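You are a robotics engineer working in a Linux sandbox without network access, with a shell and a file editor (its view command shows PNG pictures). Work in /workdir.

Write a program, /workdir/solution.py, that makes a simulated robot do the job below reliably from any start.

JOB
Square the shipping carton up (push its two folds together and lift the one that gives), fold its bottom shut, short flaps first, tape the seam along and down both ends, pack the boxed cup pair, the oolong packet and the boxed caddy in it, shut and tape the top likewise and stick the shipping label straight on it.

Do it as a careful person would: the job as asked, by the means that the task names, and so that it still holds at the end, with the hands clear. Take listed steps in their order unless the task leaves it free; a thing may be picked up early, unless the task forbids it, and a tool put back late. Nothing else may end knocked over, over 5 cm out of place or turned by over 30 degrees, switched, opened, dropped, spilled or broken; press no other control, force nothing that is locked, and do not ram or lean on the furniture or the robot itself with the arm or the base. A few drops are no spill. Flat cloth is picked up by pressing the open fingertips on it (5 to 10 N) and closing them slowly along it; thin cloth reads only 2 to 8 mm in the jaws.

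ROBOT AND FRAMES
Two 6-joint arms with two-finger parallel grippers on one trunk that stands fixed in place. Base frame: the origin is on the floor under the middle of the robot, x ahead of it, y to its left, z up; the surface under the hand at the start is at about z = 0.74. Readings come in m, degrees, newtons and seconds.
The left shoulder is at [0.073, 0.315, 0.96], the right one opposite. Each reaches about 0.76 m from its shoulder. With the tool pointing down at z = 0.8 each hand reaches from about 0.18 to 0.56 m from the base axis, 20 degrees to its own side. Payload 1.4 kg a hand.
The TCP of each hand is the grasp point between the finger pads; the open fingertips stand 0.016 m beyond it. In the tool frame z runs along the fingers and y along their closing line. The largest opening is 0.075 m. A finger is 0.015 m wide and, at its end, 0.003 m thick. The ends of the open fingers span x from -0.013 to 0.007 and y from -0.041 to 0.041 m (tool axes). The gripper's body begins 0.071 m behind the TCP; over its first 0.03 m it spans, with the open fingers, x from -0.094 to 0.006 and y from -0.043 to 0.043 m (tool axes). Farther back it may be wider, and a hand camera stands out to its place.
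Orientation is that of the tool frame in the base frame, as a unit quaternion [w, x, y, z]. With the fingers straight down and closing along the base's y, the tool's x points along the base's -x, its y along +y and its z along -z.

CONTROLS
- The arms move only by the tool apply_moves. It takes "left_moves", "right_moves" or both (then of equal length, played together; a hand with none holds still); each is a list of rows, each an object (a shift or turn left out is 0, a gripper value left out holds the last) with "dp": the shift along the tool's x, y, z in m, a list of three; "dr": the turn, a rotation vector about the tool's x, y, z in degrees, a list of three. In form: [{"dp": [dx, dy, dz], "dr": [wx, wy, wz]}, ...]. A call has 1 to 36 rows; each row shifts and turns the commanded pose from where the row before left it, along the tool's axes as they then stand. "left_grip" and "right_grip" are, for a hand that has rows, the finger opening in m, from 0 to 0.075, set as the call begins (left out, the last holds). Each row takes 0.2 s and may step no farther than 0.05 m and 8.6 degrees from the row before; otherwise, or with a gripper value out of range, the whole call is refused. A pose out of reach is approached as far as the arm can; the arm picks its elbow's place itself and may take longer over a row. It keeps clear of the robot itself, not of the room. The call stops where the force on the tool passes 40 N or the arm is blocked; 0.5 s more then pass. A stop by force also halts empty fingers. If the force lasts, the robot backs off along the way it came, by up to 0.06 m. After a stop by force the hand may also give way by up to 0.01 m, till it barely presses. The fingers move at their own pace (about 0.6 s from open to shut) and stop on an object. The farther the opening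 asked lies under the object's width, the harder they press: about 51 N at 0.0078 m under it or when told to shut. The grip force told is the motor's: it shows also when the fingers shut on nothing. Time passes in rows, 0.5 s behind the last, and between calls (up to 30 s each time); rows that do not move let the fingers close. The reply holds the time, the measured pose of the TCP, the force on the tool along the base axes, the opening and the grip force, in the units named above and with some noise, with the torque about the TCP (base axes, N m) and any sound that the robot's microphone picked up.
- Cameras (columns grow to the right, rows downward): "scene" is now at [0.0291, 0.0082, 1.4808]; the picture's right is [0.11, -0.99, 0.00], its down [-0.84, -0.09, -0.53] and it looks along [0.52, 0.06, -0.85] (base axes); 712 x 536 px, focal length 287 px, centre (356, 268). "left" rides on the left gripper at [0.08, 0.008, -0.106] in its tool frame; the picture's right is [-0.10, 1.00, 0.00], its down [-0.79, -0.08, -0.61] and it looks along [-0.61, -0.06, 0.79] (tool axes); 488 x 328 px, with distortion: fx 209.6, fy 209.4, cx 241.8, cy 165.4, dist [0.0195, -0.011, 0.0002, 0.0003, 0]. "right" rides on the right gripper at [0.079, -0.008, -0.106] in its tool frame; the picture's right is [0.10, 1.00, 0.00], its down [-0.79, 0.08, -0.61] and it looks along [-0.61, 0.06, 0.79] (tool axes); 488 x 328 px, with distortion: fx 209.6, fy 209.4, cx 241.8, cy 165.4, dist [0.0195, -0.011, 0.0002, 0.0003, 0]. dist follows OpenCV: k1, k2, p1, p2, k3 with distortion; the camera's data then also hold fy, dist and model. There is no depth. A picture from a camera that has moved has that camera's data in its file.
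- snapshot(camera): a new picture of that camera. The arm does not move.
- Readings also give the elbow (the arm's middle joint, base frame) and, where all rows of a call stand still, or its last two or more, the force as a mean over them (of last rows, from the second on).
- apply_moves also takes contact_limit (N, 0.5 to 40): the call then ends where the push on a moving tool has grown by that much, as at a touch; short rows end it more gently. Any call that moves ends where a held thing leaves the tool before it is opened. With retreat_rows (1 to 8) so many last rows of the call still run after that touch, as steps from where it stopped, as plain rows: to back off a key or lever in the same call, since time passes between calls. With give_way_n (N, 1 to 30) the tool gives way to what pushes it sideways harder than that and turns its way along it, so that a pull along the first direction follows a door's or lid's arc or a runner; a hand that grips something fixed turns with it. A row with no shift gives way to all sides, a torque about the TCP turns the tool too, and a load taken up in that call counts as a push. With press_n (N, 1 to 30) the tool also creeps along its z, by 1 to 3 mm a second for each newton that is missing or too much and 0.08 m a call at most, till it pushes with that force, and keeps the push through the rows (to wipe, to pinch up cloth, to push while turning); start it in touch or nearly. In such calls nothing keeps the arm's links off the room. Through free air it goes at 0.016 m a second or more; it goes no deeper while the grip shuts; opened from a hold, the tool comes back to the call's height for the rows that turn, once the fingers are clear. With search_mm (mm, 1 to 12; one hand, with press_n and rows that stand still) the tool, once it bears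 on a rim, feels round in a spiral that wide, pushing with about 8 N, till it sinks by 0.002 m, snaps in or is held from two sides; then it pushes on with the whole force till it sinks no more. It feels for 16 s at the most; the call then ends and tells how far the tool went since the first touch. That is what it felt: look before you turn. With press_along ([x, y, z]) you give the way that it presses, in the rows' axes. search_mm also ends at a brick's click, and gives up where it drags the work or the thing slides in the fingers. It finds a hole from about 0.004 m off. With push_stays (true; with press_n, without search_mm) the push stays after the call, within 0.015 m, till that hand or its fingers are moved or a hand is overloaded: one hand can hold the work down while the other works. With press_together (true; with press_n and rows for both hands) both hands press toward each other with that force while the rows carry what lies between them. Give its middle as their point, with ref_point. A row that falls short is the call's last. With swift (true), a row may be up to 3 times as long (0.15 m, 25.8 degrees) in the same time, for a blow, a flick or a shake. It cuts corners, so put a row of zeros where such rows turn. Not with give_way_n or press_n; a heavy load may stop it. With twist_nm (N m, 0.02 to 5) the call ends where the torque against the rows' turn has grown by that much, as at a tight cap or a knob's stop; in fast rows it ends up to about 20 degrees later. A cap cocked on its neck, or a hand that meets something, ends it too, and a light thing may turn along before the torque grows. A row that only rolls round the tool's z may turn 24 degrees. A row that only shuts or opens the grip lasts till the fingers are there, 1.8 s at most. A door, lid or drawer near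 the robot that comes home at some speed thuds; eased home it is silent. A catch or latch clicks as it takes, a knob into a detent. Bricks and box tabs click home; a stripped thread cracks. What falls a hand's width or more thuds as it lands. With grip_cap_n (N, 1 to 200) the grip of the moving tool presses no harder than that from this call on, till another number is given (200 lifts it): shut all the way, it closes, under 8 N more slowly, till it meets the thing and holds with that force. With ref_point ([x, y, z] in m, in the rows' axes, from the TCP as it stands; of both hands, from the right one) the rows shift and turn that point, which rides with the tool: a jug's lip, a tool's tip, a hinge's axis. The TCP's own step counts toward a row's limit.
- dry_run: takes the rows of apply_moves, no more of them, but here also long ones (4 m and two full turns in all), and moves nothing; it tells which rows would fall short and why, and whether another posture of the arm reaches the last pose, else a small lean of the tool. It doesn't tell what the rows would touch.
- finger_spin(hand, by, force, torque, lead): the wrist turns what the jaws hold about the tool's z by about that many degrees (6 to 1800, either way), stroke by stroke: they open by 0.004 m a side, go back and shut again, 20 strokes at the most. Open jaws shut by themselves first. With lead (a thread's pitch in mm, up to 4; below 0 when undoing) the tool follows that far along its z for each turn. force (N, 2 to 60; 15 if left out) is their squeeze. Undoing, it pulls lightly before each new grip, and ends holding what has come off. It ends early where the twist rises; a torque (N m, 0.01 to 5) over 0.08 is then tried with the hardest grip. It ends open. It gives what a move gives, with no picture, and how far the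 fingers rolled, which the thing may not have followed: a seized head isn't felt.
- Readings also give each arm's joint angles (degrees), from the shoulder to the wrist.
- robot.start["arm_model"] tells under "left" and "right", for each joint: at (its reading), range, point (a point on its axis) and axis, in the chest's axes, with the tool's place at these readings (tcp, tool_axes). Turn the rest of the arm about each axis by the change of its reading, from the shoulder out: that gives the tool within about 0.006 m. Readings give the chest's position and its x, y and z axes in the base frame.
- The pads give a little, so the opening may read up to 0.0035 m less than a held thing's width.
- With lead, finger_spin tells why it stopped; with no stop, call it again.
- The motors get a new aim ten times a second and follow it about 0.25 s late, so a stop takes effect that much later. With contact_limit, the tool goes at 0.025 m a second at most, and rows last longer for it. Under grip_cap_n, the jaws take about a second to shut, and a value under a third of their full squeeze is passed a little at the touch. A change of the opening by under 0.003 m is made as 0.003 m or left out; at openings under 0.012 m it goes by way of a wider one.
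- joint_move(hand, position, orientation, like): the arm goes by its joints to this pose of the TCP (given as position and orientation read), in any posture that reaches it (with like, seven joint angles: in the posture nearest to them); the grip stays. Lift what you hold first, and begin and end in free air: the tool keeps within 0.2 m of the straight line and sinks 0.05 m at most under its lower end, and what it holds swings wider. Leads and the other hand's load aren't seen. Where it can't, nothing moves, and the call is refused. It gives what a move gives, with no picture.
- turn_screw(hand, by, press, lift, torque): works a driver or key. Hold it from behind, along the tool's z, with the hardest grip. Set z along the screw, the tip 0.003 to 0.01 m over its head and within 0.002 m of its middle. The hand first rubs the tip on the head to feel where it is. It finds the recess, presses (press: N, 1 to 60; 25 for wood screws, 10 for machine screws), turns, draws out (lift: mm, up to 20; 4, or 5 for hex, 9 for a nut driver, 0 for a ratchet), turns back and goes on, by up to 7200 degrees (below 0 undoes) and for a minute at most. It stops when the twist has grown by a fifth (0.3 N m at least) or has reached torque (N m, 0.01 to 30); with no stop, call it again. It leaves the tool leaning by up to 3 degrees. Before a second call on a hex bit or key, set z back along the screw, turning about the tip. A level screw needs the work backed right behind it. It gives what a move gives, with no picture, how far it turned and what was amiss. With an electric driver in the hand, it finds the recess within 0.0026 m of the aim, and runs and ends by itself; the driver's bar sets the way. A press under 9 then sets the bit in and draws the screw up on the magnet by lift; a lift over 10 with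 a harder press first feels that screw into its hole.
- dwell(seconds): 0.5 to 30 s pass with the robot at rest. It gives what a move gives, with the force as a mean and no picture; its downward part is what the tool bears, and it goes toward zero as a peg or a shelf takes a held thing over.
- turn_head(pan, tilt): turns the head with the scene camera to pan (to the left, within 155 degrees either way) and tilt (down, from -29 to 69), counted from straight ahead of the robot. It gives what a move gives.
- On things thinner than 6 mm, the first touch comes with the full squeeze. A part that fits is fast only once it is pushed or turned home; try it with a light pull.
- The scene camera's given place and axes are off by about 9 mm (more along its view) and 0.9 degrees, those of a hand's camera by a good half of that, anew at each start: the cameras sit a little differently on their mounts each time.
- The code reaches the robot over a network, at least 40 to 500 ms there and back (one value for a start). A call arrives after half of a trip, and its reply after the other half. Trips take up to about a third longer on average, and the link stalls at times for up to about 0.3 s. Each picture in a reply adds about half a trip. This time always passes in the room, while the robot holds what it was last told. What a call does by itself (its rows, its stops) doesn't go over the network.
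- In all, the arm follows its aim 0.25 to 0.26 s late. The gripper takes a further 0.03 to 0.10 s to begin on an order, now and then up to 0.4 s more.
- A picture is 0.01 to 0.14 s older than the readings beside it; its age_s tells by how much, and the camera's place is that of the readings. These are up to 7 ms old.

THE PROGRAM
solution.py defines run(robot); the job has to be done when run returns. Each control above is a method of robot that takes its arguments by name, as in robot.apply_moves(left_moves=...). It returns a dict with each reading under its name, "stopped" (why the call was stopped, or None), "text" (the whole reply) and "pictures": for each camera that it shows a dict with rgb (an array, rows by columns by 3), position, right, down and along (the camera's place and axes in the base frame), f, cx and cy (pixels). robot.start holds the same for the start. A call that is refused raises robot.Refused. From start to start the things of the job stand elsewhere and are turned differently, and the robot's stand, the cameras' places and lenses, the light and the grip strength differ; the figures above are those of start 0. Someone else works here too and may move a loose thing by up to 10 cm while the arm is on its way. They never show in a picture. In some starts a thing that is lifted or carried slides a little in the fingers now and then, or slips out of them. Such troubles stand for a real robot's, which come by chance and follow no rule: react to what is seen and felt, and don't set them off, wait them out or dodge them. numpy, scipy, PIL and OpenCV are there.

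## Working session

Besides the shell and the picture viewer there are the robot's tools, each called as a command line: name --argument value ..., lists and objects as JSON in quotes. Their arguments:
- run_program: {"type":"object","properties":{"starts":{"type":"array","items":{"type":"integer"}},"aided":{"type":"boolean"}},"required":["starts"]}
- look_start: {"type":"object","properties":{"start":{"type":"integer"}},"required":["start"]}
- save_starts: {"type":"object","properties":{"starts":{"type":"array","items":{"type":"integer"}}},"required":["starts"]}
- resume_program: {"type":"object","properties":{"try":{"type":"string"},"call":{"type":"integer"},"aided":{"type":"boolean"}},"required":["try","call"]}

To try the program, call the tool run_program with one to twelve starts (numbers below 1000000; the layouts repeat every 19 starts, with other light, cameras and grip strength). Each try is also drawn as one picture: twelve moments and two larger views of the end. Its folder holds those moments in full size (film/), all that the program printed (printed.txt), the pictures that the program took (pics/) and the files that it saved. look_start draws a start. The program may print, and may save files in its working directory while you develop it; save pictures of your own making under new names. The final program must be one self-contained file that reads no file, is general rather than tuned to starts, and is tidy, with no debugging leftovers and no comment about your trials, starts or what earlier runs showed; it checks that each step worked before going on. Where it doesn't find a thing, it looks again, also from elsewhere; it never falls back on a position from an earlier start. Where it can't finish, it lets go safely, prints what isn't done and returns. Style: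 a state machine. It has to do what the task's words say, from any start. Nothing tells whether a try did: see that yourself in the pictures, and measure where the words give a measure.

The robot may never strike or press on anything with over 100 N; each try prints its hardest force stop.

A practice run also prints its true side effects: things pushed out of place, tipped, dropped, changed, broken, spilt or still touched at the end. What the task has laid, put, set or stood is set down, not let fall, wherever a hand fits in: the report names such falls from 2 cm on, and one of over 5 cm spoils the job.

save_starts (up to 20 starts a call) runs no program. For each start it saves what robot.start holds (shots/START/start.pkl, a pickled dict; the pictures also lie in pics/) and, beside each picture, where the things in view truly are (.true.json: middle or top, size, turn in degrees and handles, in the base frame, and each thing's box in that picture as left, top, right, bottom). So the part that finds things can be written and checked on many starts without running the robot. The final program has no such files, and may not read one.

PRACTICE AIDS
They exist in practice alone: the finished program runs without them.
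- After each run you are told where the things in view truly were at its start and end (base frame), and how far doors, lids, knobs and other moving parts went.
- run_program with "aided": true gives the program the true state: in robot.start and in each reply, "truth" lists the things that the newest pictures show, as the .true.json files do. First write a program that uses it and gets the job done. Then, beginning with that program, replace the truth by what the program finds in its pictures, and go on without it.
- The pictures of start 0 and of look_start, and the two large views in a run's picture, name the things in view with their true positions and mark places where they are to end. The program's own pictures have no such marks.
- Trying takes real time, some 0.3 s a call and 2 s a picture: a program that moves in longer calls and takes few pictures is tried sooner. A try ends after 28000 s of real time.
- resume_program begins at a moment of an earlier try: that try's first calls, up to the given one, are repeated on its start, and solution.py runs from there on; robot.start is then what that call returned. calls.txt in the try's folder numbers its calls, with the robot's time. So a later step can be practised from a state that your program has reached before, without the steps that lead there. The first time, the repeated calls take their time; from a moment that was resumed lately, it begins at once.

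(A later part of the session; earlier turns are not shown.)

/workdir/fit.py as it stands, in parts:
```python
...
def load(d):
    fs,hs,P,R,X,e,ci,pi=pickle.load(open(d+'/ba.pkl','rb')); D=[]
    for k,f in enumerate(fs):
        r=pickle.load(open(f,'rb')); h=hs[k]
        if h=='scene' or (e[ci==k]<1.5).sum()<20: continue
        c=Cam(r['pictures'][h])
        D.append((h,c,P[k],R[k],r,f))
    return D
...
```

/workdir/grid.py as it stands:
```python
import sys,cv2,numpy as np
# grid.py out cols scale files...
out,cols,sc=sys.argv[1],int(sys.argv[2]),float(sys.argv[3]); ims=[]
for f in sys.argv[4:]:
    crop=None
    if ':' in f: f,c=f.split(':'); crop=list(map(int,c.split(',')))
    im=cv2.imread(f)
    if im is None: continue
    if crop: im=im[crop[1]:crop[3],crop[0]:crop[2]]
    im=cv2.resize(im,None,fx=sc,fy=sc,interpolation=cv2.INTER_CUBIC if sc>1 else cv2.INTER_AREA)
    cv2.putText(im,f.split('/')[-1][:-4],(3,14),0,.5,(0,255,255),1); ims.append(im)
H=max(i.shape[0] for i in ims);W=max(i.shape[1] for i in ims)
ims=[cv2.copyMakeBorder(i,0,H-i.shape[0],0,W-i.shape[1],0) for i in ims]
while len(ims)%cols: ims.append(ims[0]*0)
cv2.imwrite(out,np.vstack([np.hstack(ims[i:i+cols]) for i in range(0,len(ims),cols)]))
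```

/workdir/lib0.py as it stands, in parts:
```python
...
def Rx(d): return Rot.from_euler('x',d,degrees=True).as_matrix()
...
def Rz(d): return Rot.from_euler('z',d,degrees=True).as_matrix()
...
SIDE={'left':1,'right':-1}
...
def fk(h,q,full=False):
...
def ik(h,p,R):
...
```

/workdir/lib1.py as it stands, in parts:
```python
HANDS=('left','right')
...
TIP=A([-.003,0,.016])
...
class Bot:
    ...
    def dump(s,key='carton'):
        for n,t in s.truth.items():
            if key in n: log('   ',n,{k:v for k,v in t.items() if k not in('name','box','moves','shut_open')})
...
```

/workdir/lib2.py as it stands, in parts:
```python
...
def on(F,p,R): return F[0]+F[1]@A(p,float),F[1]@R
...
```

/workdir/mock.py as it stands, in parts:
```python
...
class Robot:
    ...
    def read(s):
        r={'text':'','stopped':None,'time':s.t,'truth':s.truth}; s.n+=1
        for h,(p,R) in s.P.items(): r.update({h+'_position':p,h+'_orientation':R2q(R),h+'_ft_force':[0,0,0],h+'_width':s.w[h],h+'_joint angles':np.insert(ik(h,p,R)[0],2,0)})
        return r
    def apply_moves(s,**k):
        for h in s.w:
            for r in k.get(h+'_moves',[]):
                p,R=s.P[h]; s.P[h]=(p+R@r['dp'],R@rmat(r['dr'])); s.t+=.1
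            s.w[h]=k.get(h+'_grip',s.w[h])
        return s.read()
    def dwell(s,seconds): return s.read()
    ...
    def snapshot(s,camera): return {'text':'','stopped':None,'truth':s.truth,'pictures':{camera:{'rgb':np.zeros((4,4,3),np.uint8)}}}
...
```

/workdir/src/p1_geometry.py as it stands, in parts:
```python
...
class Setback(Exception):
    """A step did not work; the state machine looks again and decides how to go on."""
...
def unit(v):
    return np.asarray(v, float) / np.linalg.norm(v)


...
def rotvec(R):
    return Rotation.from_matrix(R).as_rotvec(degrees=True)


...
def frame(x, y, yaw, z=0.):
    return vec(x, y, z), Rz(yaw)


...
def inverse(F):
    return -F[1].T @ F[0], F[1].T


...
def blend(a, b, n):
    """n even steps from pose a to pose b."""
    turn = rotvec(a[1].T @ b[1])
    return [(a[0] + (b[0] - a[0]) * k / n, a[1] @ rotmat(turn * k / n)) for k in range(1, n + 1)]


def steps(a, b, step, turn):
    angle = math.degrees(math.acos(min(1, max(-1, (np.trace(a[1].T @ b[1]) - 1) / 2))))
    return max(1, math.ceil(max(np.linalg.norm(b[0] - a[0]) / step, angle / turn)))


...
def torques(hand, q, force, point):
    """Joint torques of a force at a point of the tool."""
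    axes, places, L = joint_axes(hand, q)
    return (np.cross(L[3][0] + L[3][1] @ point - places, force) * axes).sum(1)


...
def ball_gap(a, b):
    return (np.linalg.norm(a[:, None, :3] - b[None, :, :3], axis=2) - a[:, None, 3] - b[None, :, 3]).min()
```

View /workdir/start0/pics/000_scene.png

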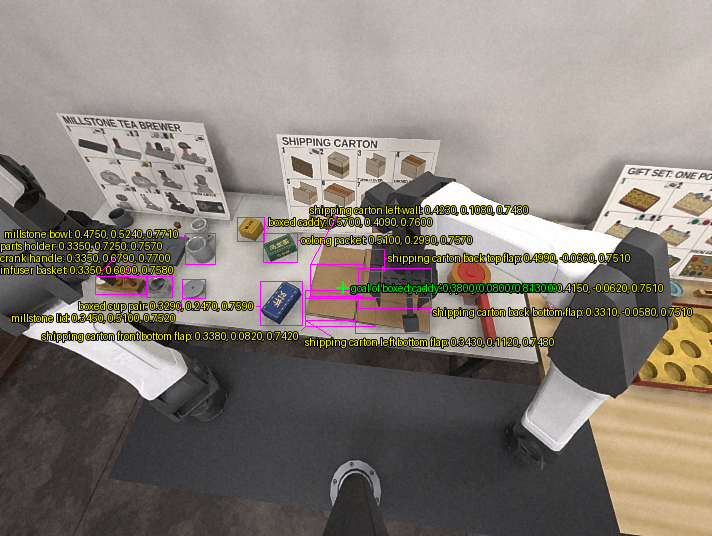

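```bash
cd /workdir; python3 - <<'P'
import json,glob
for s in range(19):
    T={}
    for f in glob.glob(f'shots/{s}/**/*.true.json',recursive=True):
        for t in json.load(open(f))['things']: T[t['name']]=t
    o=f'{s:2d} '
    for n,k in (('shipping carton','C'),('boxed cup pair','cup'),('oolong packet','ool'),('boxed caddy','cad'),('red tape gun','gun'),('shipping label','lab')):
        t=T.get(n)
        o+=f"{k}({t['centre'][0]:.2f},{t['centre'][1]:.2f},{t['yaw']:.0f}) " if t else k+'(-) '
    print(o)
    if s in(0,7): print({n:(t.get('centre'),t.get('size')) for n,t in T.items() if 'flap' not in n})
P
python3 grid.py tmp/a.png 4 .62 $(for s in 1 3 4 5 6 7 8 9 10 11 12 13; do ls shots/$s/pics/*scene.png; done); ls shots/0 shots/0/pics; cat runs/059*/calls.txt | tail -3
```

```text
 0 C(0.42,0.08,-93) cup(0.33,0.25,157) ool(0.51,0.30,-54) cad(0.57,0.41,164) gun(-) lab(-) 
{'shipping carton': ([0.422, 0.078, 0.742], [0.2, 0.096, 0.004]), 'boxed cup pair': ([0.329, 0.247, 0.759], [0.104, 0.054, 0.038]), 'shipping carton inside': (None, [0.188, 0.128]), 'oolong packet': ([0.51, 0.299, 0.757], [0.088, 0.05, 0.034]), 'boxed caddy': ([0.57, 0.409, 0.76], [0.054, 0.054, 0.04]), 'infuser basket': ([0.335, 0.6, 0.758], [0.057, 0.057, 0.037]), 'crank handle': ([0.335, 0.679, 0.77], [0.015, 0.015, 0.053]), 'millstone lid': ([0.345, 0.51, 0.752], [0.058, 0.058, 0.024]), 'shipping carton back wall': ([0.415, -0.062, 0.751], None), 'parts holder': ([0.335, 0.725, 0.757], [0.124, 0.04, 0.034]), 'millstone bowl': ([0.475, 0.524, 0.771], [0.083, 0.06, 0.062]), 'shipping carton left wall': ([0.423, 0.108, 0.748], None)}
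 1 C(0.43,-0.01,-76) cup(0.47,0.31,175) ool(0.52,0.21,43) cad(0.58,0.32,152) gun(0.48,-0.34,0) lab(0.68,-0.39,-90) 
 2 C(0.45,0.11,-90) cup(0.31,0.38,-35) ool(0.45,0.32,132) cad(0.55,0.42,-129) gun(-) lab(0.63,-0.34,-90) 
 3 C(0.33,0.20,-63) cup(0.28,0.43,-117) ool(0.48,0.34,88) cad(0.45,0.52,-99) gun(0.38,-0.15,-2) lab(-) 
 4 C(0.48,0.10,-76) cup(0.46,0.40,-154) ool(0.59,0.27,7) cad(0.68,0.38,14) gun(-) lab(0.73,-0.34,-90) 
 5 C(0.48,0.12,-90) cup(0.40,0.32,-71) ool(0.57,0.32,-108) cad(0.66,0.37,99) gun(0.48,-0.24,0) lab(0.68,-0.28,-90) 
 6 C(0.33,-0.03,-94) cup(0.30,0.20,-160) ool(0.42,0.12,171) cad(0.46,0.24,9) gun(-) lab(0.58,-0.43,-91) 
 7 C(-) cup(0.33,0.06,-136) ool(0.44,-0.05,150) cad(0.55,-0.10,110) gun(-) lab(0.13,-0.62,-134) 
{'boxed cup pair': ([0.333, 0.057, 0.759], [0.104, 0.054, 0.038]), 'shipping carton inside': (None, [0.188, 0.128]), 'oolong packet': ([0.437, -0.046, 0.757], [0.088, 0.05, 0.034]), 'boxed caddy': ([0.548, -0.096, 0.76], [0.054, 0.054, 0.04]), 'shipping label': ([0.13, -0.619, 0.815], [0.062, 0.1, 0.0]), 'carton leaflet': ([0.393, -0.412, 0.886], [0.42, 0.131, 0.292]), 'shipping carton back wall': ([0.187, -0.244, 0.751], None), 'shipping carton left wall': ([0.338, -0.166, 0.748], None), 'millstone lid': ([0.534, 0.187, 0.752], [0.058, 0.058, 0.024]), 'infuser basket': ([0.59, 0.258, 0.758], [0.057, 0.057, 0.037])}
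 8 C(0.33,0.10,-65) cup(0.35,0.41,-32) ool(0.37,0.29,94) cad(0.27,0.30,158) gun(0.38,-0.24,0) lab(0.58,-0.27,-88) 
 9 C(0.42,-0.02,-82) cup(0.38,0.28,160) ool(0.36,0.17,26) cad(0.50,0.28,-13) gun(-) lab(0.63,-0.42,-91) 
10 C(0.48,0.07,-90) cup(0.58,0.24,-38) ool(0.47,0.32,71) cad(0.64,0.34,-95) gun(-) lab(0.68,-0.34,-90) 
11 C(0.37,0.11,-89) cup(0.38,0.38,131) ool(0.57,0.38,-46) cad(0.37,0.27,-126) gun(0.38,-0.23,1) lab(0.58,-0.34,-87) 
12 C(-) cup(0.23,0.18,-90) ool(0.32,0.21,65) cad(0.46,0.20,-139) gun(-) lab(0.53,-0.43,-90) 
13 C(0.31,0.03,-90) cup(0.31,0.40,-68) ool(0.22,0.21,-74) cad(0.42,0.28,53) gun(-) lab(0.54,-0.27,-90) 
14 C(0.32,0.21,-60) cup(0.29,0.46,-79) ool(0.38,0.47,79) cad(0.54,0.42,18) gun(0.38,-0.19,0) lab(0.58,-0.24,-89) 
15 C(0.40,0.17,-78) cup(0.34,0.38,157) ool(0.32,0.50,-164) cad(0.52,0.47,-132) gun(0.43,-0.18,2) lab(0.63,-0.23,-89) 
16 C(0.31,0.05,-106) cup(0.25,0.29,83) ool(0.36,0.34,108) cad(0.41,0.22,-2) gun(0.33,-0.29,-1) lab(0.53,-0.32,-94) 
17 C(0.39,0.07,-90) cup(0.26,0.33,117) ool(0.49,0.25,159) cad(0.47,0.36,-118) gun(-) lab(0.58,-0.34,-90) 
18 C(0.38,0.05,-82) cup(0.41,0.25,-29) ool(0.52,0.37,176) cad(0.38,0.41,-20) gun(0.38,-0.25,1) lab(0.58,-0.34,-90) 
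shots/0:
pics
start.pkl

shots/0/pics:
000_left.json
000_left.png
000_left.true.json
000_right.json
000_right.png
000_right.true.json
000_scene.json
000_scene.png
000_scene.true.json
674 907.0 s snapshot
675 907.0 s snapshot
676 907.2 s snapshot
```

View /workdir/tmp/a.png

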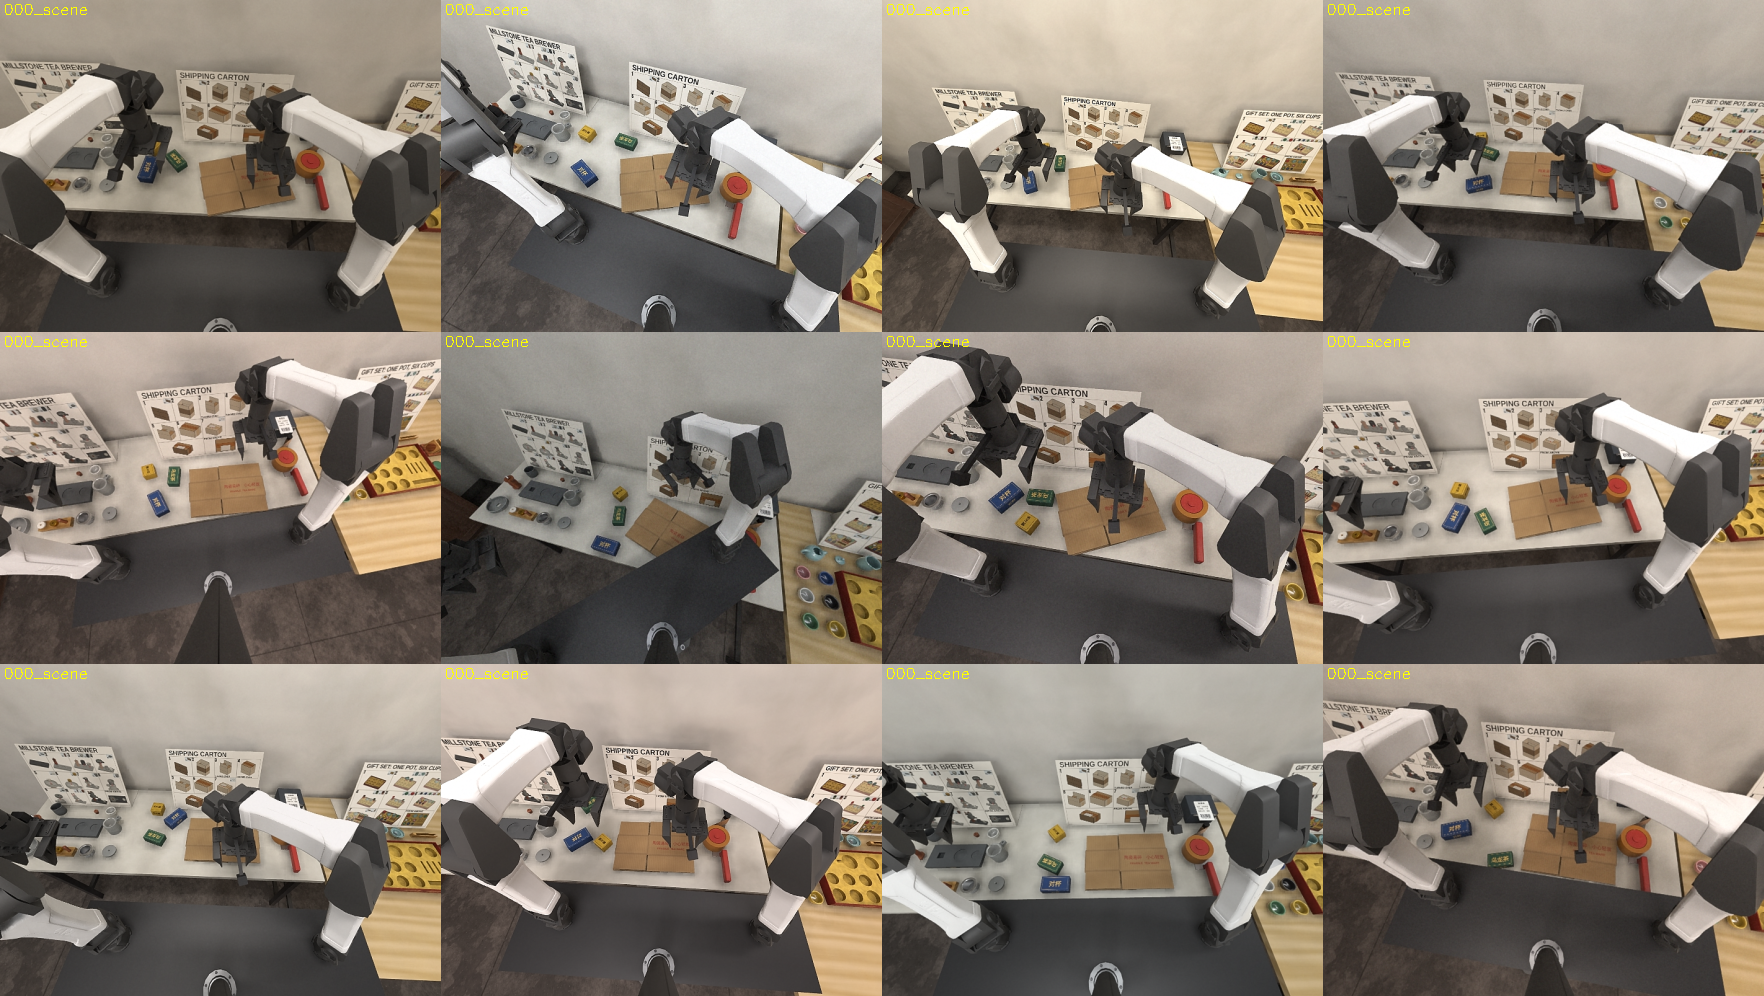

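```bash
cd /workdir; cat fit2.py; df -h /workdir | tail -1; du -sh runs; python3 - <<'P'
import pickle
for s in range(19):
    r=pickle.load(open(f'shots/{s}/start.pkl','rb')); p=r['pictures']['scene']
    print(s,r['left_position'],r['right_position'],r['head pan, tilt'],round(p['f']),p['rgb'].shape,r['pictures']['left']['rgb'].shape,round(r['pictures']['left']['f']),r['chest position'])
print(r.keys()); print({k:v for k,v in r['pictures']['left'].items() if k!='rgb'})
P
```

```text
exec(open('fit.py').read().split("if __name__")[0])
for d in sys.argv[1:]:
    D=load(d); L=pickle.load(open(d+'/log.pkl','rb')); Q={}; n={'left':0,'right':0}
    for h,q0,qc,q,r in L:
        if r is None: Q['%s%02d'%(h[0],n[h])]=(q,np.sign(q-q0),qc); n[h]+=1
    dat=[]
    for h,c,P,R,r,f in D:
        q,dr,qc=Q[f[-7:-4]]; p,Rt=fk(h,q); dat.append((h,q,dr,grav(h,q),Rt.T@(c.p-p),Rt.T@c.R,P,R))
    def res(x):
        o=[]
        for k,(h,q,dr,g,mp,mR,P,R) in enumerate(dat):
            y=x[7+12*(h=='right'):][:12]; z=x[31+6*k:][:6]
            p,Rt=fk(h,q+y[6:]+z)
            pc=p+Rt@(mp+y[:3]*.001); Rc=Rt@mR@rmat(y[3:6]); G=rmat(x[3:6]); c0=A([.4,0,.9])
            o+=[((G@(P-c0)*(1+x[6]*.01)+c0+x[:3]*.001)-pc)*1000/.6,rvec(G@R@Rc.T)/.12]
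        return np.r_[np.concatenate(o),x/np.r_[[20]*3,[2]*4,np.tile(np.r_[[4]*3,[.5]*3,[1.5]*6],2),np.tile([.2,.15,.15,.4,.5,.8],len(dat))]]
    s=least_squares(res,np.zeros(31+6*len(dat)),loss='soft_l1',max_nfev=12); print(np.round(s.x[:7],1)); print(np.round(s.x[7:31].reshape(2,-1),1))
    for k,t in enumerate(dat): print(t[0][0],' '.join('%5.1f'%v for v in s.x[31+6*k:][:6]),'|',''.join('+' if v>0 else '-' for v in t[2]),'|',' '.join('%5.2f'%v for v in t[3][1:]),'|',np.round(t[1]).astype(int))
/dev/vda        252G  2.9G   79G   4% /
1.4G	runs
0 [0.2606, 0.5832, 0.9534] [0.2693, -0.0495, 0.9536] [6.2, 58.2] 287 (536, 712, 3) (328, 488, 3) 210 [0.0001, -0.0, 0.9599]
1 [0.3285, 0.2196, 1.0012] [0.3135, -0.1078, 0.9544] [2.0, 57.9] 346 (536, 712, 3) (328, 488, 3) 210 [-0.0, -0.0, 0.9598]
2 [0.3665, 0.35, 0.9532] [0.2693, -0.0471, 0.9533] [11.6, 57.3] 304 (536, 712, 3) (328, 488, 3) 210 [-0.0001, 0.0001, 0.9599]
3 [0.1857, 0.6232, 0.9533] [0.2706, 0.0172, 0.9544] [19.6, 60.4] 324 (536, 712, 3) (328, 488, 3) 210 [0.0, -0.0, 0.9599]
4 [0.3761, 0.2794, 0.9536] [0.2701, -0.0386, 0.9551] [4.8, 53.1] 282 (536, 712, 3) (328, 488, 3) 210 [0.0, -0.0, 0.9601]
5 [0.3478, 0.2953, 0.9523] [0.2681, -0.0558, 0.9529] [4.2, 55.3] 296 (536, 712, 3) (328, 488, 3) 210 [0.0, -0.0, 0.9599]
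6 [0.2639, 0.4637, 0.9793] [0.3438, -0.1909, 0.9535] [-9.9, 68.8] 273 (536, 712, 3) (328, 488, 3) 210 [-0.0002, 0.0, 0.96]
7 [0.3144, 0.355, 0.9525] [0.3061, -0.2991, 0.9522] [-29.0, 57.2] 285 (536, 712, 3) (328, 488, 3) 210 [-0.0001, 0.0001, 0.96]
8 [0.2884, 0.2721, 1.018] [0.2686, 0.0186, 0.9548] [9.5, 61.8] 368 (536, 712, 3) (328, 488, 3) 210 [0.0001, 0.0, 0.96]
9 [0.2527, 0.4741, 0.9948] [0.3045, -0.1342, 0.9747] [-4.3, 58.7] 335 (536, 712, 3) (328, 488, 3) 210 [-0.0001, 0.0001, 0.9601]
10 [0.227, 0.5008, 1.0179] [0.2703, -0.0299, 0.9554] [2.9, 56.2] 295 (536, 712, 3) (328, 488, 3) 210 [-0.0, 0.0001, 0.9598]
11 [0.3116, 0.2439, 1.0164] [0.2702, -0.0469, 0.9815] [3.6, 58.9] 301 (536, 712, 3) (328, 488, 3) 210 [0.0001, -0.0001, 0.96]
12 [0.3225, 0.5252, 0.954] [0.3556, -0.169, 0.9539] [-0.8, 58.1] 310 (536, 712, 3) (328, 488, 3) 210 [0.0001, -0.0001, 0.9601]
13 [0.3193, 0.2975, 0.9535] [0.2677, -0.0327, 0.9557] [10.0, 64.5] 334 (536, 712, 3) (328, 488, 3) 210 [-0.0001, -0.0002, 0.9599]
14 [0.241, 0.3545, 0.9899] [0.2682, 0.0369, 0.954] [17.4, 60.3] 310 (536, 712, 3) (328, 488, 3) 210 [0.0001, 0.0, 0.9598]
15 [0.2625, 0.3537, 0.9757] [0.2672, 0.0295, 0.9541] [15.2, 58.5] 348 (536, 712, 3) (328, 488, 3) 210 [-0.0001, -0.0001, 0.9601]
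16 [0.2886, 0.2711, 0.993] [0.272, -0.0297, 0.9536] [1.4, 61.8] 355 (536, 712, 3) (328, 488, 3) 210 [-0.0, 0.0001, 0.96]
17 [0.3453, 0.2524, 0.953] [0.2723, -0.02, 0.9538] [8.6, 61.8] 348 (536, 712, 3) (328, 488, 3) 210 [0.0, 0.0001, 0.9601]
18 [0.3267, 0.2877, 1.0047] [0.2712, -0.0402, 0.9531] [8.6, 60.2] 305 (536, 712, 3) (328, 488, 3) 210 [-0.0, -0.0001, 0.9601]
dict_keys(['stopped', 'text', 'time', 'left_position', 'left_orientation', 'left_ft_force', 'left_ft_torque', 'left_width', 'left_grip_force', 'left_joint angles', 'left_elbow', 'right_position', 'right_orientation', 'right_ft_force', 'right_ft_torque', 'right_width', 'right_grip_force', 'right_joint angles', 'right_elbow', 'chest position', 'chest axes', 'head pan, tilt', 'pictures', 'arm_model'])
{'position': array([0.2476, 0.2948, 1.111 ]), 'right': array([0.1015, 0.9948, 0.0021]), 'down': array([ 0.7856, -0.0815,  0.6133]), 'along': array([ 0.6103, -0.0606, -0.7898]), 'f': 209.6, 'cx': 241.8, 'cy': 165.4, 'fy': 209.4, 'dist': array([ 0.0195, -0.011 ,  0.0002,  0.0003,  0.    ]), 'model': 'radial', 'age_s': 0.022}
```

```bash
cd /workdir; cat fit.py | head -30; cat > src/p2_arms.py <<'EOF'

# ---------------------------------------------------------------- arm control

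BASE = frame(0, 0, 0)
BODY = [box(BASE, (-.2, -.56, .8), (.178, .56, .862)), box(BASE, (-.08, -.05, .8), (.04, .05, 1.6))]
PLAY = vec(.3, 0, 0, 1., .5, .9)               # half the backlash between motor and link
REST = vec(-38, 2, 103, 70, 90, 0)


class Arm:
    """What is known about one arm: where it is meant to be, and how it errs."""

    def __init__(self, name):
        self.name = name
        self.offset = np.zeros(6)              # true minus read joint angles
        self.friction = vec(.35, 1.3, .95, .9, .85, .85)   # degrees that a joint trails its command
        self.lead = np.zeros(6)                # the way that each joint last turned, -1 to 1
        self.trim = np.zeros(6)
        self.push = np.zeros(3)
        self.point = TIP                       # where on the tool the push acts
        self.load = None                       # balls that cover what the hand holds
        self.read = self.width = self.opening = self.aim = self.command = None

    def slack(self, q):
        return -PLAY * self.lead

    @property
    def q(self):
        return self.read + self.offset + self.slack(self.read)

    @property
    def pose(self):
        return fk(self.name, self.q)

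    def balls(self, q=None):
        return balls(self.name, self.q if q is None else q, max(self.width, self.opening), self.load)

    def rebase(self):
        """Go on from where the arm has come to rest."""
        self.aim, self.command, self.push = self.pose, fk(self.name, self.read), np.zeros(3)

    def command_for(self, q, before, push):
        """The pose to command so that the arm truly stands at q and pushes as asked."""
        self.lead += (np.sign(q - before) - self.lead) * np.minimum(1, abs(q - before) / .12)
        q = (q - self.offset - self.slack(q) + self.lead * self.friction + self.trim
             + np.degrees(torques(self.name, q, push, self.point) / STIFFNESS))
        return fk(self.name, np.clip(q, LIMITS[:, 0] + .5, LIMITS[:, 1] - .5))


class Arms:
    """Moves both arms to true poses, with feed-forward for friction, backlash and pushes."""

    def __init__(self, robot):
        self.robot = robot
        self.arm = {h: Arm(h) for h in HANDS}
        self.heard, self.stopped, self.slipped = [], None, False
        self.note(robot.start)
        for arm in self.arm.values():
            arm.opening = arm.width
            arm.rebase()

    def __getitem__(self, hand):
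        return self.arm[hand]

    def note(self, reply):
        for h, arm in self.arm.items():
            arm.read, arm.width = np.delete(reply[h + '_joint angles'], 2), reply[h + '_width']
        for sounds in re.findall(r'heard: (.*)', reply['text']):
            self.heard += re.findall(r'\w+', sounds)
        return reply

    def wait(self, seconds):
        self.note(self.robot.dwell(seconds=seconds))

    def play(self, paths, grip=None, push=None, hold=1, **options):
        """Run equally long lists of poses; pushes are ramped over them.  False if cut short."""
        count, push = len(next(iter(paths.values()))), push or {}
        rows = {h: [self[h].command] for h in paths}
        before = {h: ik(h, self[h].aim)[0] for h in paths}
        for k in [*range(count)] + [count - 1] * hold:
            goal = {}
            for h, path in paths.items():
                arm, (q, margin) = self[h], ik(h, path[k])
                if margin < -4:
                    raise Setback(f'a pose is out of the {h} arm\'s reach')
                force = arm.push + (push.get(h, arm.push) - arm.push) * (k + 1) / count
                goal[h], before[h] = arm.command_for(q, before[h], force), q
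            n = max(steps(rows[h][-1], goal[h], .049, 8.5) for h in paths)
            for h in paths:
                rows[h] += blend(rows[h][-1], goal[h], n)
        for h, path in paths.items():
            self[h].aim, self[h].push = path[-1], vec(*push.get(h, self[h].push))
            self[h].opening = (grip or {}).get(h, self[h].opening)
        if not options:
            rows = {h: rows.get(h, [self[h].command] * max(map(len, rows.values()))) for h in HANDS}
        for h, width in (grip or {}).items():
            options[h + '_grip'] = float(width)
        return self.send({h: r[1:] for h, r in rows.items()}, options)

    def send(self, rows, options):
        self.stopped = None
        while left := len(next(iter(rows.values()))):
            size, call = math.ceil(left / math.ceil(left / 36)), dict(options)
            for h, path in rows.items():
                call[h + '_moves'] = [{'dp': (a[1].T @ (b[0] - a[0])).tolist(), 'dr': rotvec(a[1].T @ b[1]).tolist()}
                                      for a, b in zip([self[h].command] + path, path[:size])]
                self[h].command = path[size - 1]
            reply = self.note(self.robot.apply_moves(**call))
            if 'held thing' in (reply['stopped'] or ''):
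                self.slipped = True
                k = min(size, int(re.search(r'in row (\d+)', reply['text']).group(1))) - 1
                here = {h: fk(h, self[h].read) for h in rows}
                n = max(steps(here[h], rows[h][k], .02, 5) for h in rows)
                for h in rows:
                    self[h].command, rows[h] = here[h], blend(here[h], rows[h][k], n) + rows[h][k + 1:]
            elif reply['stopped'] or 'out of reach' in reply['text']:
                self.stopped = reply['stopped'] or 'out of reach'
                for h in rows:
                    self[h].rebase()
                return False
            else:
                rows = {h: path[size:] for h, path in rows.items()}
        return True

    def go(self, *waypoints, step=.012, turn=6, rows=1, **how):
        """Straight moves through waypoints, each a dict of poses by hand."""
        paths = {h: [self[h].aim] for h in waypoints[0]}
        for way in waypoints:
            n = max(rows, *(steps(paths[h][-1], way[h], step, turn) for h in paths))
            for h, path in paths.items():
                path += blend(path[-1], way[h], n)
        return self.play({h: path[1:] for h, path in paths.items()}, **how)

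    def stay(self, rows=3, grip=None, push=None, **how):
        """Change the grip or the push on the spot."""
        return self.go({h: self[h].aim for h in {**(grip or {}), **(push or {})}}, rows=rows, grip=grip, push=push, **how)

    def settle(self, *hands):
        """Take out what the joints still lack of their aim."""
        for h in hands:
            arm = self[h]
            error = ik(h, arm.aim)[0] - arm.q
            error *= abs(error) > (.15, .35, .2, .3, .3, .3)
            arm.trim = np.clip(arm.trim + np.where(error * arm.lead > 0, 1, .5) * error, -1.5, 1.5)
            arm.lead = np.where(error != 0, np.sign(error), arm.lead)
        self.go({h: self[h].aim for h in hands})

    def route(self, hand, goal, boxes, other, clearance=.018):
        """Joint angles along a free way to the goal (two trees grown toward each other), or None."""
        arm, rng = self[hand], np.random.default_rng(0)

        def room(spheres):
            return min(gap(spheres, boxes), gap(spheres[5:], BODY), ball_gap(spheres, other) - .01)

        start = ik(hand, arm.aim)[0]
        ends = [(arm.balls(q), room(arm.balls(q))) for q in (start, goal)]
        if ends[1][1] < -.02:
            return None

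        def free(q):
            spheres = arm.balls(q)
            return room(spheres) >= min(clearance, *(g - .003 + .15 * abs(spheres - s).max() for s, g in ends))

        def line(a, b):
            return np.linspace(a, b, 2 + int(abs((b - a) * (2, 2, 1.5, 1, 1, .7)).max() / 3))[1:]

        def grow(tree, target):
            way = min(tree, key=lambda w: np.linalg.norm(w[-1] - target))
            points = line(way[-1], target)
            reached = list(itertools.takewhile(free, points))
            if reached:
                tree.append(way + [reached[-1]])
            return len(reached) == len(points)

        trees, (p0, R0), (p1, R1) = [[[start]], [[goal]]], arm.aim, fk(hand, goal)
        targets = [goal] + [ik(hand, (p + d, R))[0] for d in vec((0, 0, .04), (0, 0, .09), (0, .06 * SIDE[hand], .05))
                            for p, R in ((p0, R0), (p1, R1))]
        for k in range(300):
            target = targets[k] if k < len(targets) else rng.normal((start + goal + REST) / 3, (25, 20, 20, 35, 30, 40))
            if all([grow(tree, np.clip(target, LIMITS[:, 0] + 1, LIMITS[:, 1] - 1)) for tree in trees]):
                way = trees[0][-1] + trees[1][-1][-2::-1]
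                out = [start]
                while len(way) > 1:
                    far = next((i for i in range(len(way) - 1, 1, -1) if all(map(free, line(way[0], way[i])))), 1)
                    out, way = out + list(line(way[0], way[far])), way[far:]
                return out
        return None

    def travel(self, goals, boxes, grip=None):
        """Bring hands to poses through free air, together where that is safe."""
        for h, width in (grip or {}).items():
            self[h].opening = width
        q = {h: ik(h, pose)[0] for h, pose in goals.items()}
        for order in itertools.permutations(goals):
            ways, at = {}, {h: self[h].q for h in HANDS}
            for h in order:
                ways[h] = self.route(h, q[h], boxes, self[OTHER[h]].balls(at[OTHER[h]]))
                at[h] = q[h]
            if None not in ways.values():
                break
        else:
            raise Setback('there is no free way for the arm')
        legs = [{h: way} for h, way in ways.items()]
        if len(legs) == 2:
            n = max(map(len, ways.values()))
            both = {h: way + way[-1:] * (n - len(way)) for h, way in ways.items()}
            gaps = [ball_gap(self['left'].balls(a), self['right'].balls(b)) for a, b in zip(both['left'], both['right'])]
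            if min(gaps) >= min(.03, gaps[0], gaps[-1]):
                legs = [both]
        for leg in legs:
            for h in leg:
                self[h].trim = np.zeros(6)
            paths = {h: [fk(h, x) for x in way[1:-1][1::2] + way[-1:]] for h, way in leg.items()}
            if not self.play(paths, {h: w for h, w in (grip or {}).items() if h in leg}, {h: np.zeros(3) for h in leg}):
                raise Setback('the arm was stopped on its way: ' + self.stopped)

    def park(self, boxes, hands=HANDS):
        self.travel({h: fk(h, REST) for h in hands}, boxes)
EOF
cat > src/p3_calib.py <<'EOF'

# ---------------------------------------------------------------- cameras and calibration


def camera_pose(picture):
    u, _, vt = np.linalg.svd(np.column_stack([picture['right'], picture['down'], picture['along']]))
    return vec(*picture['position']), u @ vt


def looking(eye, target, roll=0, lift=18):
    """A camera pose that has the target so many degrees above the picture's middle."""
    d = unit(target - eye)
    right = unit(np.cross(d, (0, 0, 1)))
    return eye, np.column_stack([right, np.cross(d, right), d]) @ Rz(roll) @ Rx(-lift)


def near_zone():
    """Obstacles that fence in the space in which an arm can move before the table is mapped."""
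    return [box(BASE, (-1, -1, 0), (1, 1, .865))] + [box(frame(0, 0, a), (.48, -1, 0), (1, 1, 1.04)) for a in (-45, -15, 15, 45)]


def calibration_poses(hand, mount, focus, count):
    """Safe and much different postures in which the hand's camera sees the focus, as a tour."""
    rng, found = np.random.default_rng(1), []
    for _ in range(6000):
        eye = rng.uniform((.15, -.25, .9), (.45, .4, 1.25)) * (1, SIDE[hand], 1)
        pose = on(looking(eye, focus + rng.normal(0, .05, 3), rng.uniform(-110, 110), 14), inverse(mount))
        q, margin = ik(hand, pose)
        if margin > 10 and 35 < q[4] < 145:
            spheres = balls(hand, q, 0)
            if min(gap(spheres, near_zone()), gap(spheres[5:], BODY) - .02, (spheres[:, 1] * SIDE[hand]).min() + .12) > .015:
                found.append(q)
    found, chosen = np.array(found), [REST]
    for _ in range(count):
        spread = np.linalg.norm((found[:, None] - chosen) * (2, 1.5, 1.5, 1, 1, .7), axis=2).min(1)
        chosen.append(found[spread.argmax()])
    tour = [chosen.pop(0)]
    while chosen:
        tour.append(chosen.pop(min(range(len(chosen)), key=lambda i: abs(chosen[i] - tour[-1]).max())))
    return [fk(hand, q) for q in tour[1:]]
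EOF
cat > src/x_collect.py <<'EOF'
import pickle,time
def run(robot):
    t0=time.time()
    A=Arms(robot); S=robot.start; out=[]
    mount={h:on(inverse(fk(h,A[h].read)),camera_pose(S['pictures'][h])) for h in HANDS}
    p,R=camera_pose(S['pictures']['scene']); f=p+R[:,2]*(.8-p[2])/R[2,2]; focus=unit(f*[1,1,0])*.6+[0,0,.83]
    low=[box(BASE,(-1,-1,0),(1,1,.865))]
    A.travel({h:fk(h,REST) for h in HANDS},near_zone(),{h:0 for h in HANDS})
    def snap(c):
        r=robot.snapshot(camera=c); a=A[c] if c!='scene' else None
        out.append(dict(cam=c,pic=r['pictures'][c],truth=r.get('truth'),**({} if a is None else dict(read=a.read.copy(),lead=a.lead.copy(),cmd=ik(c,a.command)[0]))))
    snap('scene')
    for h in HANDS:
        for P in calibration_poses(h,mount[h],focus,16):
            try: A.travel({h:P},near_zone()); snap(h)
            except Setback as e: print(h,e)
        A.park(near_zone(),[h])
    snap('scene')
    pickle.dump((out,mount),open('cal.pkl','wb')); print('real',time.time()-t0)
EOF
cat > t.py <<'EOF'
import time,pickle
for f in('p1_geometry','p2_arms','p3_calib'): exec(open(f'src/{f}.py').read())
np.set_printoptions(precision=3,suppress=True,linewidth=170)
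print(fk('left',REST),fk('right',REST)[0])
class R:
    start=pickle.load(open('shots/2/start.pkl','rb'))
A=Arms(R); S=R.start
mount={h:on(inverse(fk(h,A[h].read)),camera_pose(S['pictures'][h])) for h in HANDS}; print(mount)
for h in HANDS:
    t=time.time(); P=calibration_poses(h,mount[h],vec(.59,.1,.83),16); print(time.time()-t)
    A[h].aim=fk(h,REST)
    for p in P:
        t=time.time(); w=A.route(h,ik(h,p)[0],near_zone(),balls(OTHER[h],REST,0)); A[h].aim=p
        print(np.round(ik(h,p)[0]),p[0],w and len(w),round(time.time()-t,2))
EOF
python3 t.py
```

```text
import sys
exec(open('/workdir/lib0.py').read())
from scipy.optimize import least_squares
def grav(h,q):
    def U(q):
        p,R,pts=fk(h,q,True)
        return 9.81*(1.2*(pts[0][2]+pts[1][2])/2+1.0*(pts[1][2]+pts[2][2])/2+.45*pts[2][2]+.4*pts[3][2]+.8*(p+R@[-.035,0,-.09])[2])
    return -A([(U(q+np.eye(6)[j]*.01)-U(q))/np.radians(.01) for j in range(6)])
def load(d):
    fs,hs,P,R,X,e,ci,pi=pickle.load(open(d+'/ba.pkl','rb')); D=[]
    for k,f in enumerate(fs):
        r=pickle.load(open(f,'rb')); h=hs[k]
        if h=='scene' or (e[ci==k]<1.5).sum()<20: continue
        c=Cam(r['pictures'][h])
        D.append((h,c,P[k],R[k],r,f))
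    return D
if __name__=='__main__':
  for d in sys.argv[1:]:
    D=load(d); L=pickle.load(open(d+'/log.pkl','rb')); Q={}; n={'left':0,'right':0}
    for h,q0,qc,q,r in L:
        if r is None: Q['%s%02d'%(h[0],n[h])]=(q,np.sign(q-q0),qc); n[h]+=1
    dat=[]
    for h,c,P,R,r,f in D:
        q,dr,qc=Q[f[-7:-4]]; p,Rt=fk(h,q); dat.append((h,q,dr,grav(h,q),Rt.T@(c.p-p),Rt.T@c.R,P,R))
    for terms in(['o'],['o','g'],['o','s'],['o','d'],['o','k'],['o','g','s'],['o','g','s','d'],['o','g','s','k']):
        nb=6+6*len(terms)
        def res(x):
            o=[]
            for h,q,dr,g,mp,mR,P,R in dat:
                y=x[7+nb*(h=='right'):][:nb]; B={'o':1,'g':g/[1,6,6,1.5,1.5,1.5],'s':np.tanh(g/.1),'d':dr,'k':(q-[0,30,90,0,90,0])/60}
(array([0.264, 0.459, 0.975]), array([[-0.785, -0.616,  0.069],
       [-0.613,  0.788,  0.054],
       [-0.087,  0.   , -0.996]])) [ 0.264 -0.459  0.975]
{'left': (array([ 0.079,  0.008, -0.106]), array([[-0.097, -0.788, -0.608],
       [ 0.995, -0.077, -0.059],
       [-0.   , -0.611,  0.792]])), 'right': (array([ 0.08 , -0.008, -0.106]), array([[ 0.096, -0.788, -0.608],
       [ 0.995,  0.076,  0.058],
       [ 0.   , -0.611,  0.791]]))}
0.6531496047973633
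[ 31. -27. 101.  65. 106. -74.] [0.323 0.245 1.144] 52 0.01
[ 43. -63. 134.  59. 121. -93.] [0.253 0.29  1.091] 25 0.01
[ 71. -65. 162.  32. 141. -59.] [0.248 0.223 0.991] 20 0.01
[ 74. -18. 120.  65. 144. -32.] [0.255 0.161 1.064] 33 0.01
[ 49.  18. 103.  38. 133. -90.] [0.434 0.094 0.983] 26 0.01
[ 58.  17. 131. -10. 139. -43.] [0.376 0.069 0.896] 18 0.01
[ 45. -29. 162. -34. 126. -91.] [0.361 0.19  1.037] 32 0.01
[   3.  -56.  158.   12.   79. -103.] [0.342 0.299 1.028] 51 0.04
[ 61.  44.  68.  76. 144. -35.] [0.382 0.022 0.968] 81 0.04
[  6. -19. 159. -20.  59.  75.] [0.345 0.149 0.952] 80 0.08
[ 28.   2. 164. -57. 100.  89.] [0.386 0.108 0.921] 17 0.01
[  1. -71. 161.  26.  64. 107.] [0.262 0.185 1.025] 50 0.02
[ 42. -49. 139.  31. 108. 100.] [0.276 0.121 1.072] 29 0.01
[ 33. -26. 103.  57.  94. 107.] [0.304 0.102 1.149] 20 0.01
[  2.  19.  68.  74.  59. 100.] [0.474 0.164 1.105] 31 0.01
[-15. -23. 120.  43.  45.  90.] [0.359 0.228 1.108] 29 0.01
0.6871027946472168
[-4. 25. 62. 77. 41. 75.] [ 0.474 -0.172  1.124] 29 0.01
[ 29.  19.  77.  43.  78. 101.] [0.466 0.017 1.073] 34 0.01
[ -5. -13. 106.  57.  38.  87.] [ 0.349 -0.165  1.141] 24 0.01
[ 34. -21. 126.  25.  78.  94.] [ 0.31  -0.039  1.054] 27 0.01
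[ -2. -49. 158.  14.  41.  94.] [ 0.265 -0.152  1.03 ] 25 0.01
[ 19.  16. 140. -34.  40.  75.] [ 0.357 -0.034  0.926] 45 0.02
[ 60.  13. 148. -54. 121. 104.] [0.326 0.063 0.946] 35 0.01
[ 70.  -1. 109.  47. 139. -38.] [ 0.299 -0.063  1.041] 42 0.01
[ 38. -49. 121.  58. 103. -84.] [ 0.274 -0.237  1.116] 33 0.01
[ 71. -71. 155.  36. 134. -82.] [ 0.246 -0.209  1.044] 24 0.01
[ 39. -46. 163.   3. 104. -69.] [ 0.314 -0.198  0.957] 23 0.01
[   2.  -74.  150.   38.   64. -107.] [ 0.274 -0.258  1.064] 26 0.01
[  19.   -7.   96.   46.   81. -107.] [ 0.457 -0.175  1.12 ] 47 0.02
[ 53.  37.  42.  62. 131. -79.] [0.481 0.018 1.137] 31 0.01
[ 55.  33. 117. -35. 136. -68.] [0.456 0.002 0.917] 50 0.11
[  37.    7.  146.  -36.   95. -102.] [ 0.437 -0.082  0.935] 47 0.08
```

```bash
cd /workdir; sed -i 's/if margin > 10 and 35 < q\[4\] < 145:/if margin > 10 and q[1] > -45 and 35 < q[4] < 145:/' src/p3_calib.py
cat > build.sh <<'EOF'
#!/bin/bash
# build.sh [extra files]
cd /workdir; cat src/p[0-9]*.py "$@" > solution.py; python3 -m py_compile solution.py
EOF
chmod +x build.sh; ./build.sh src/x_collect.py
```

```text
(no output)
```

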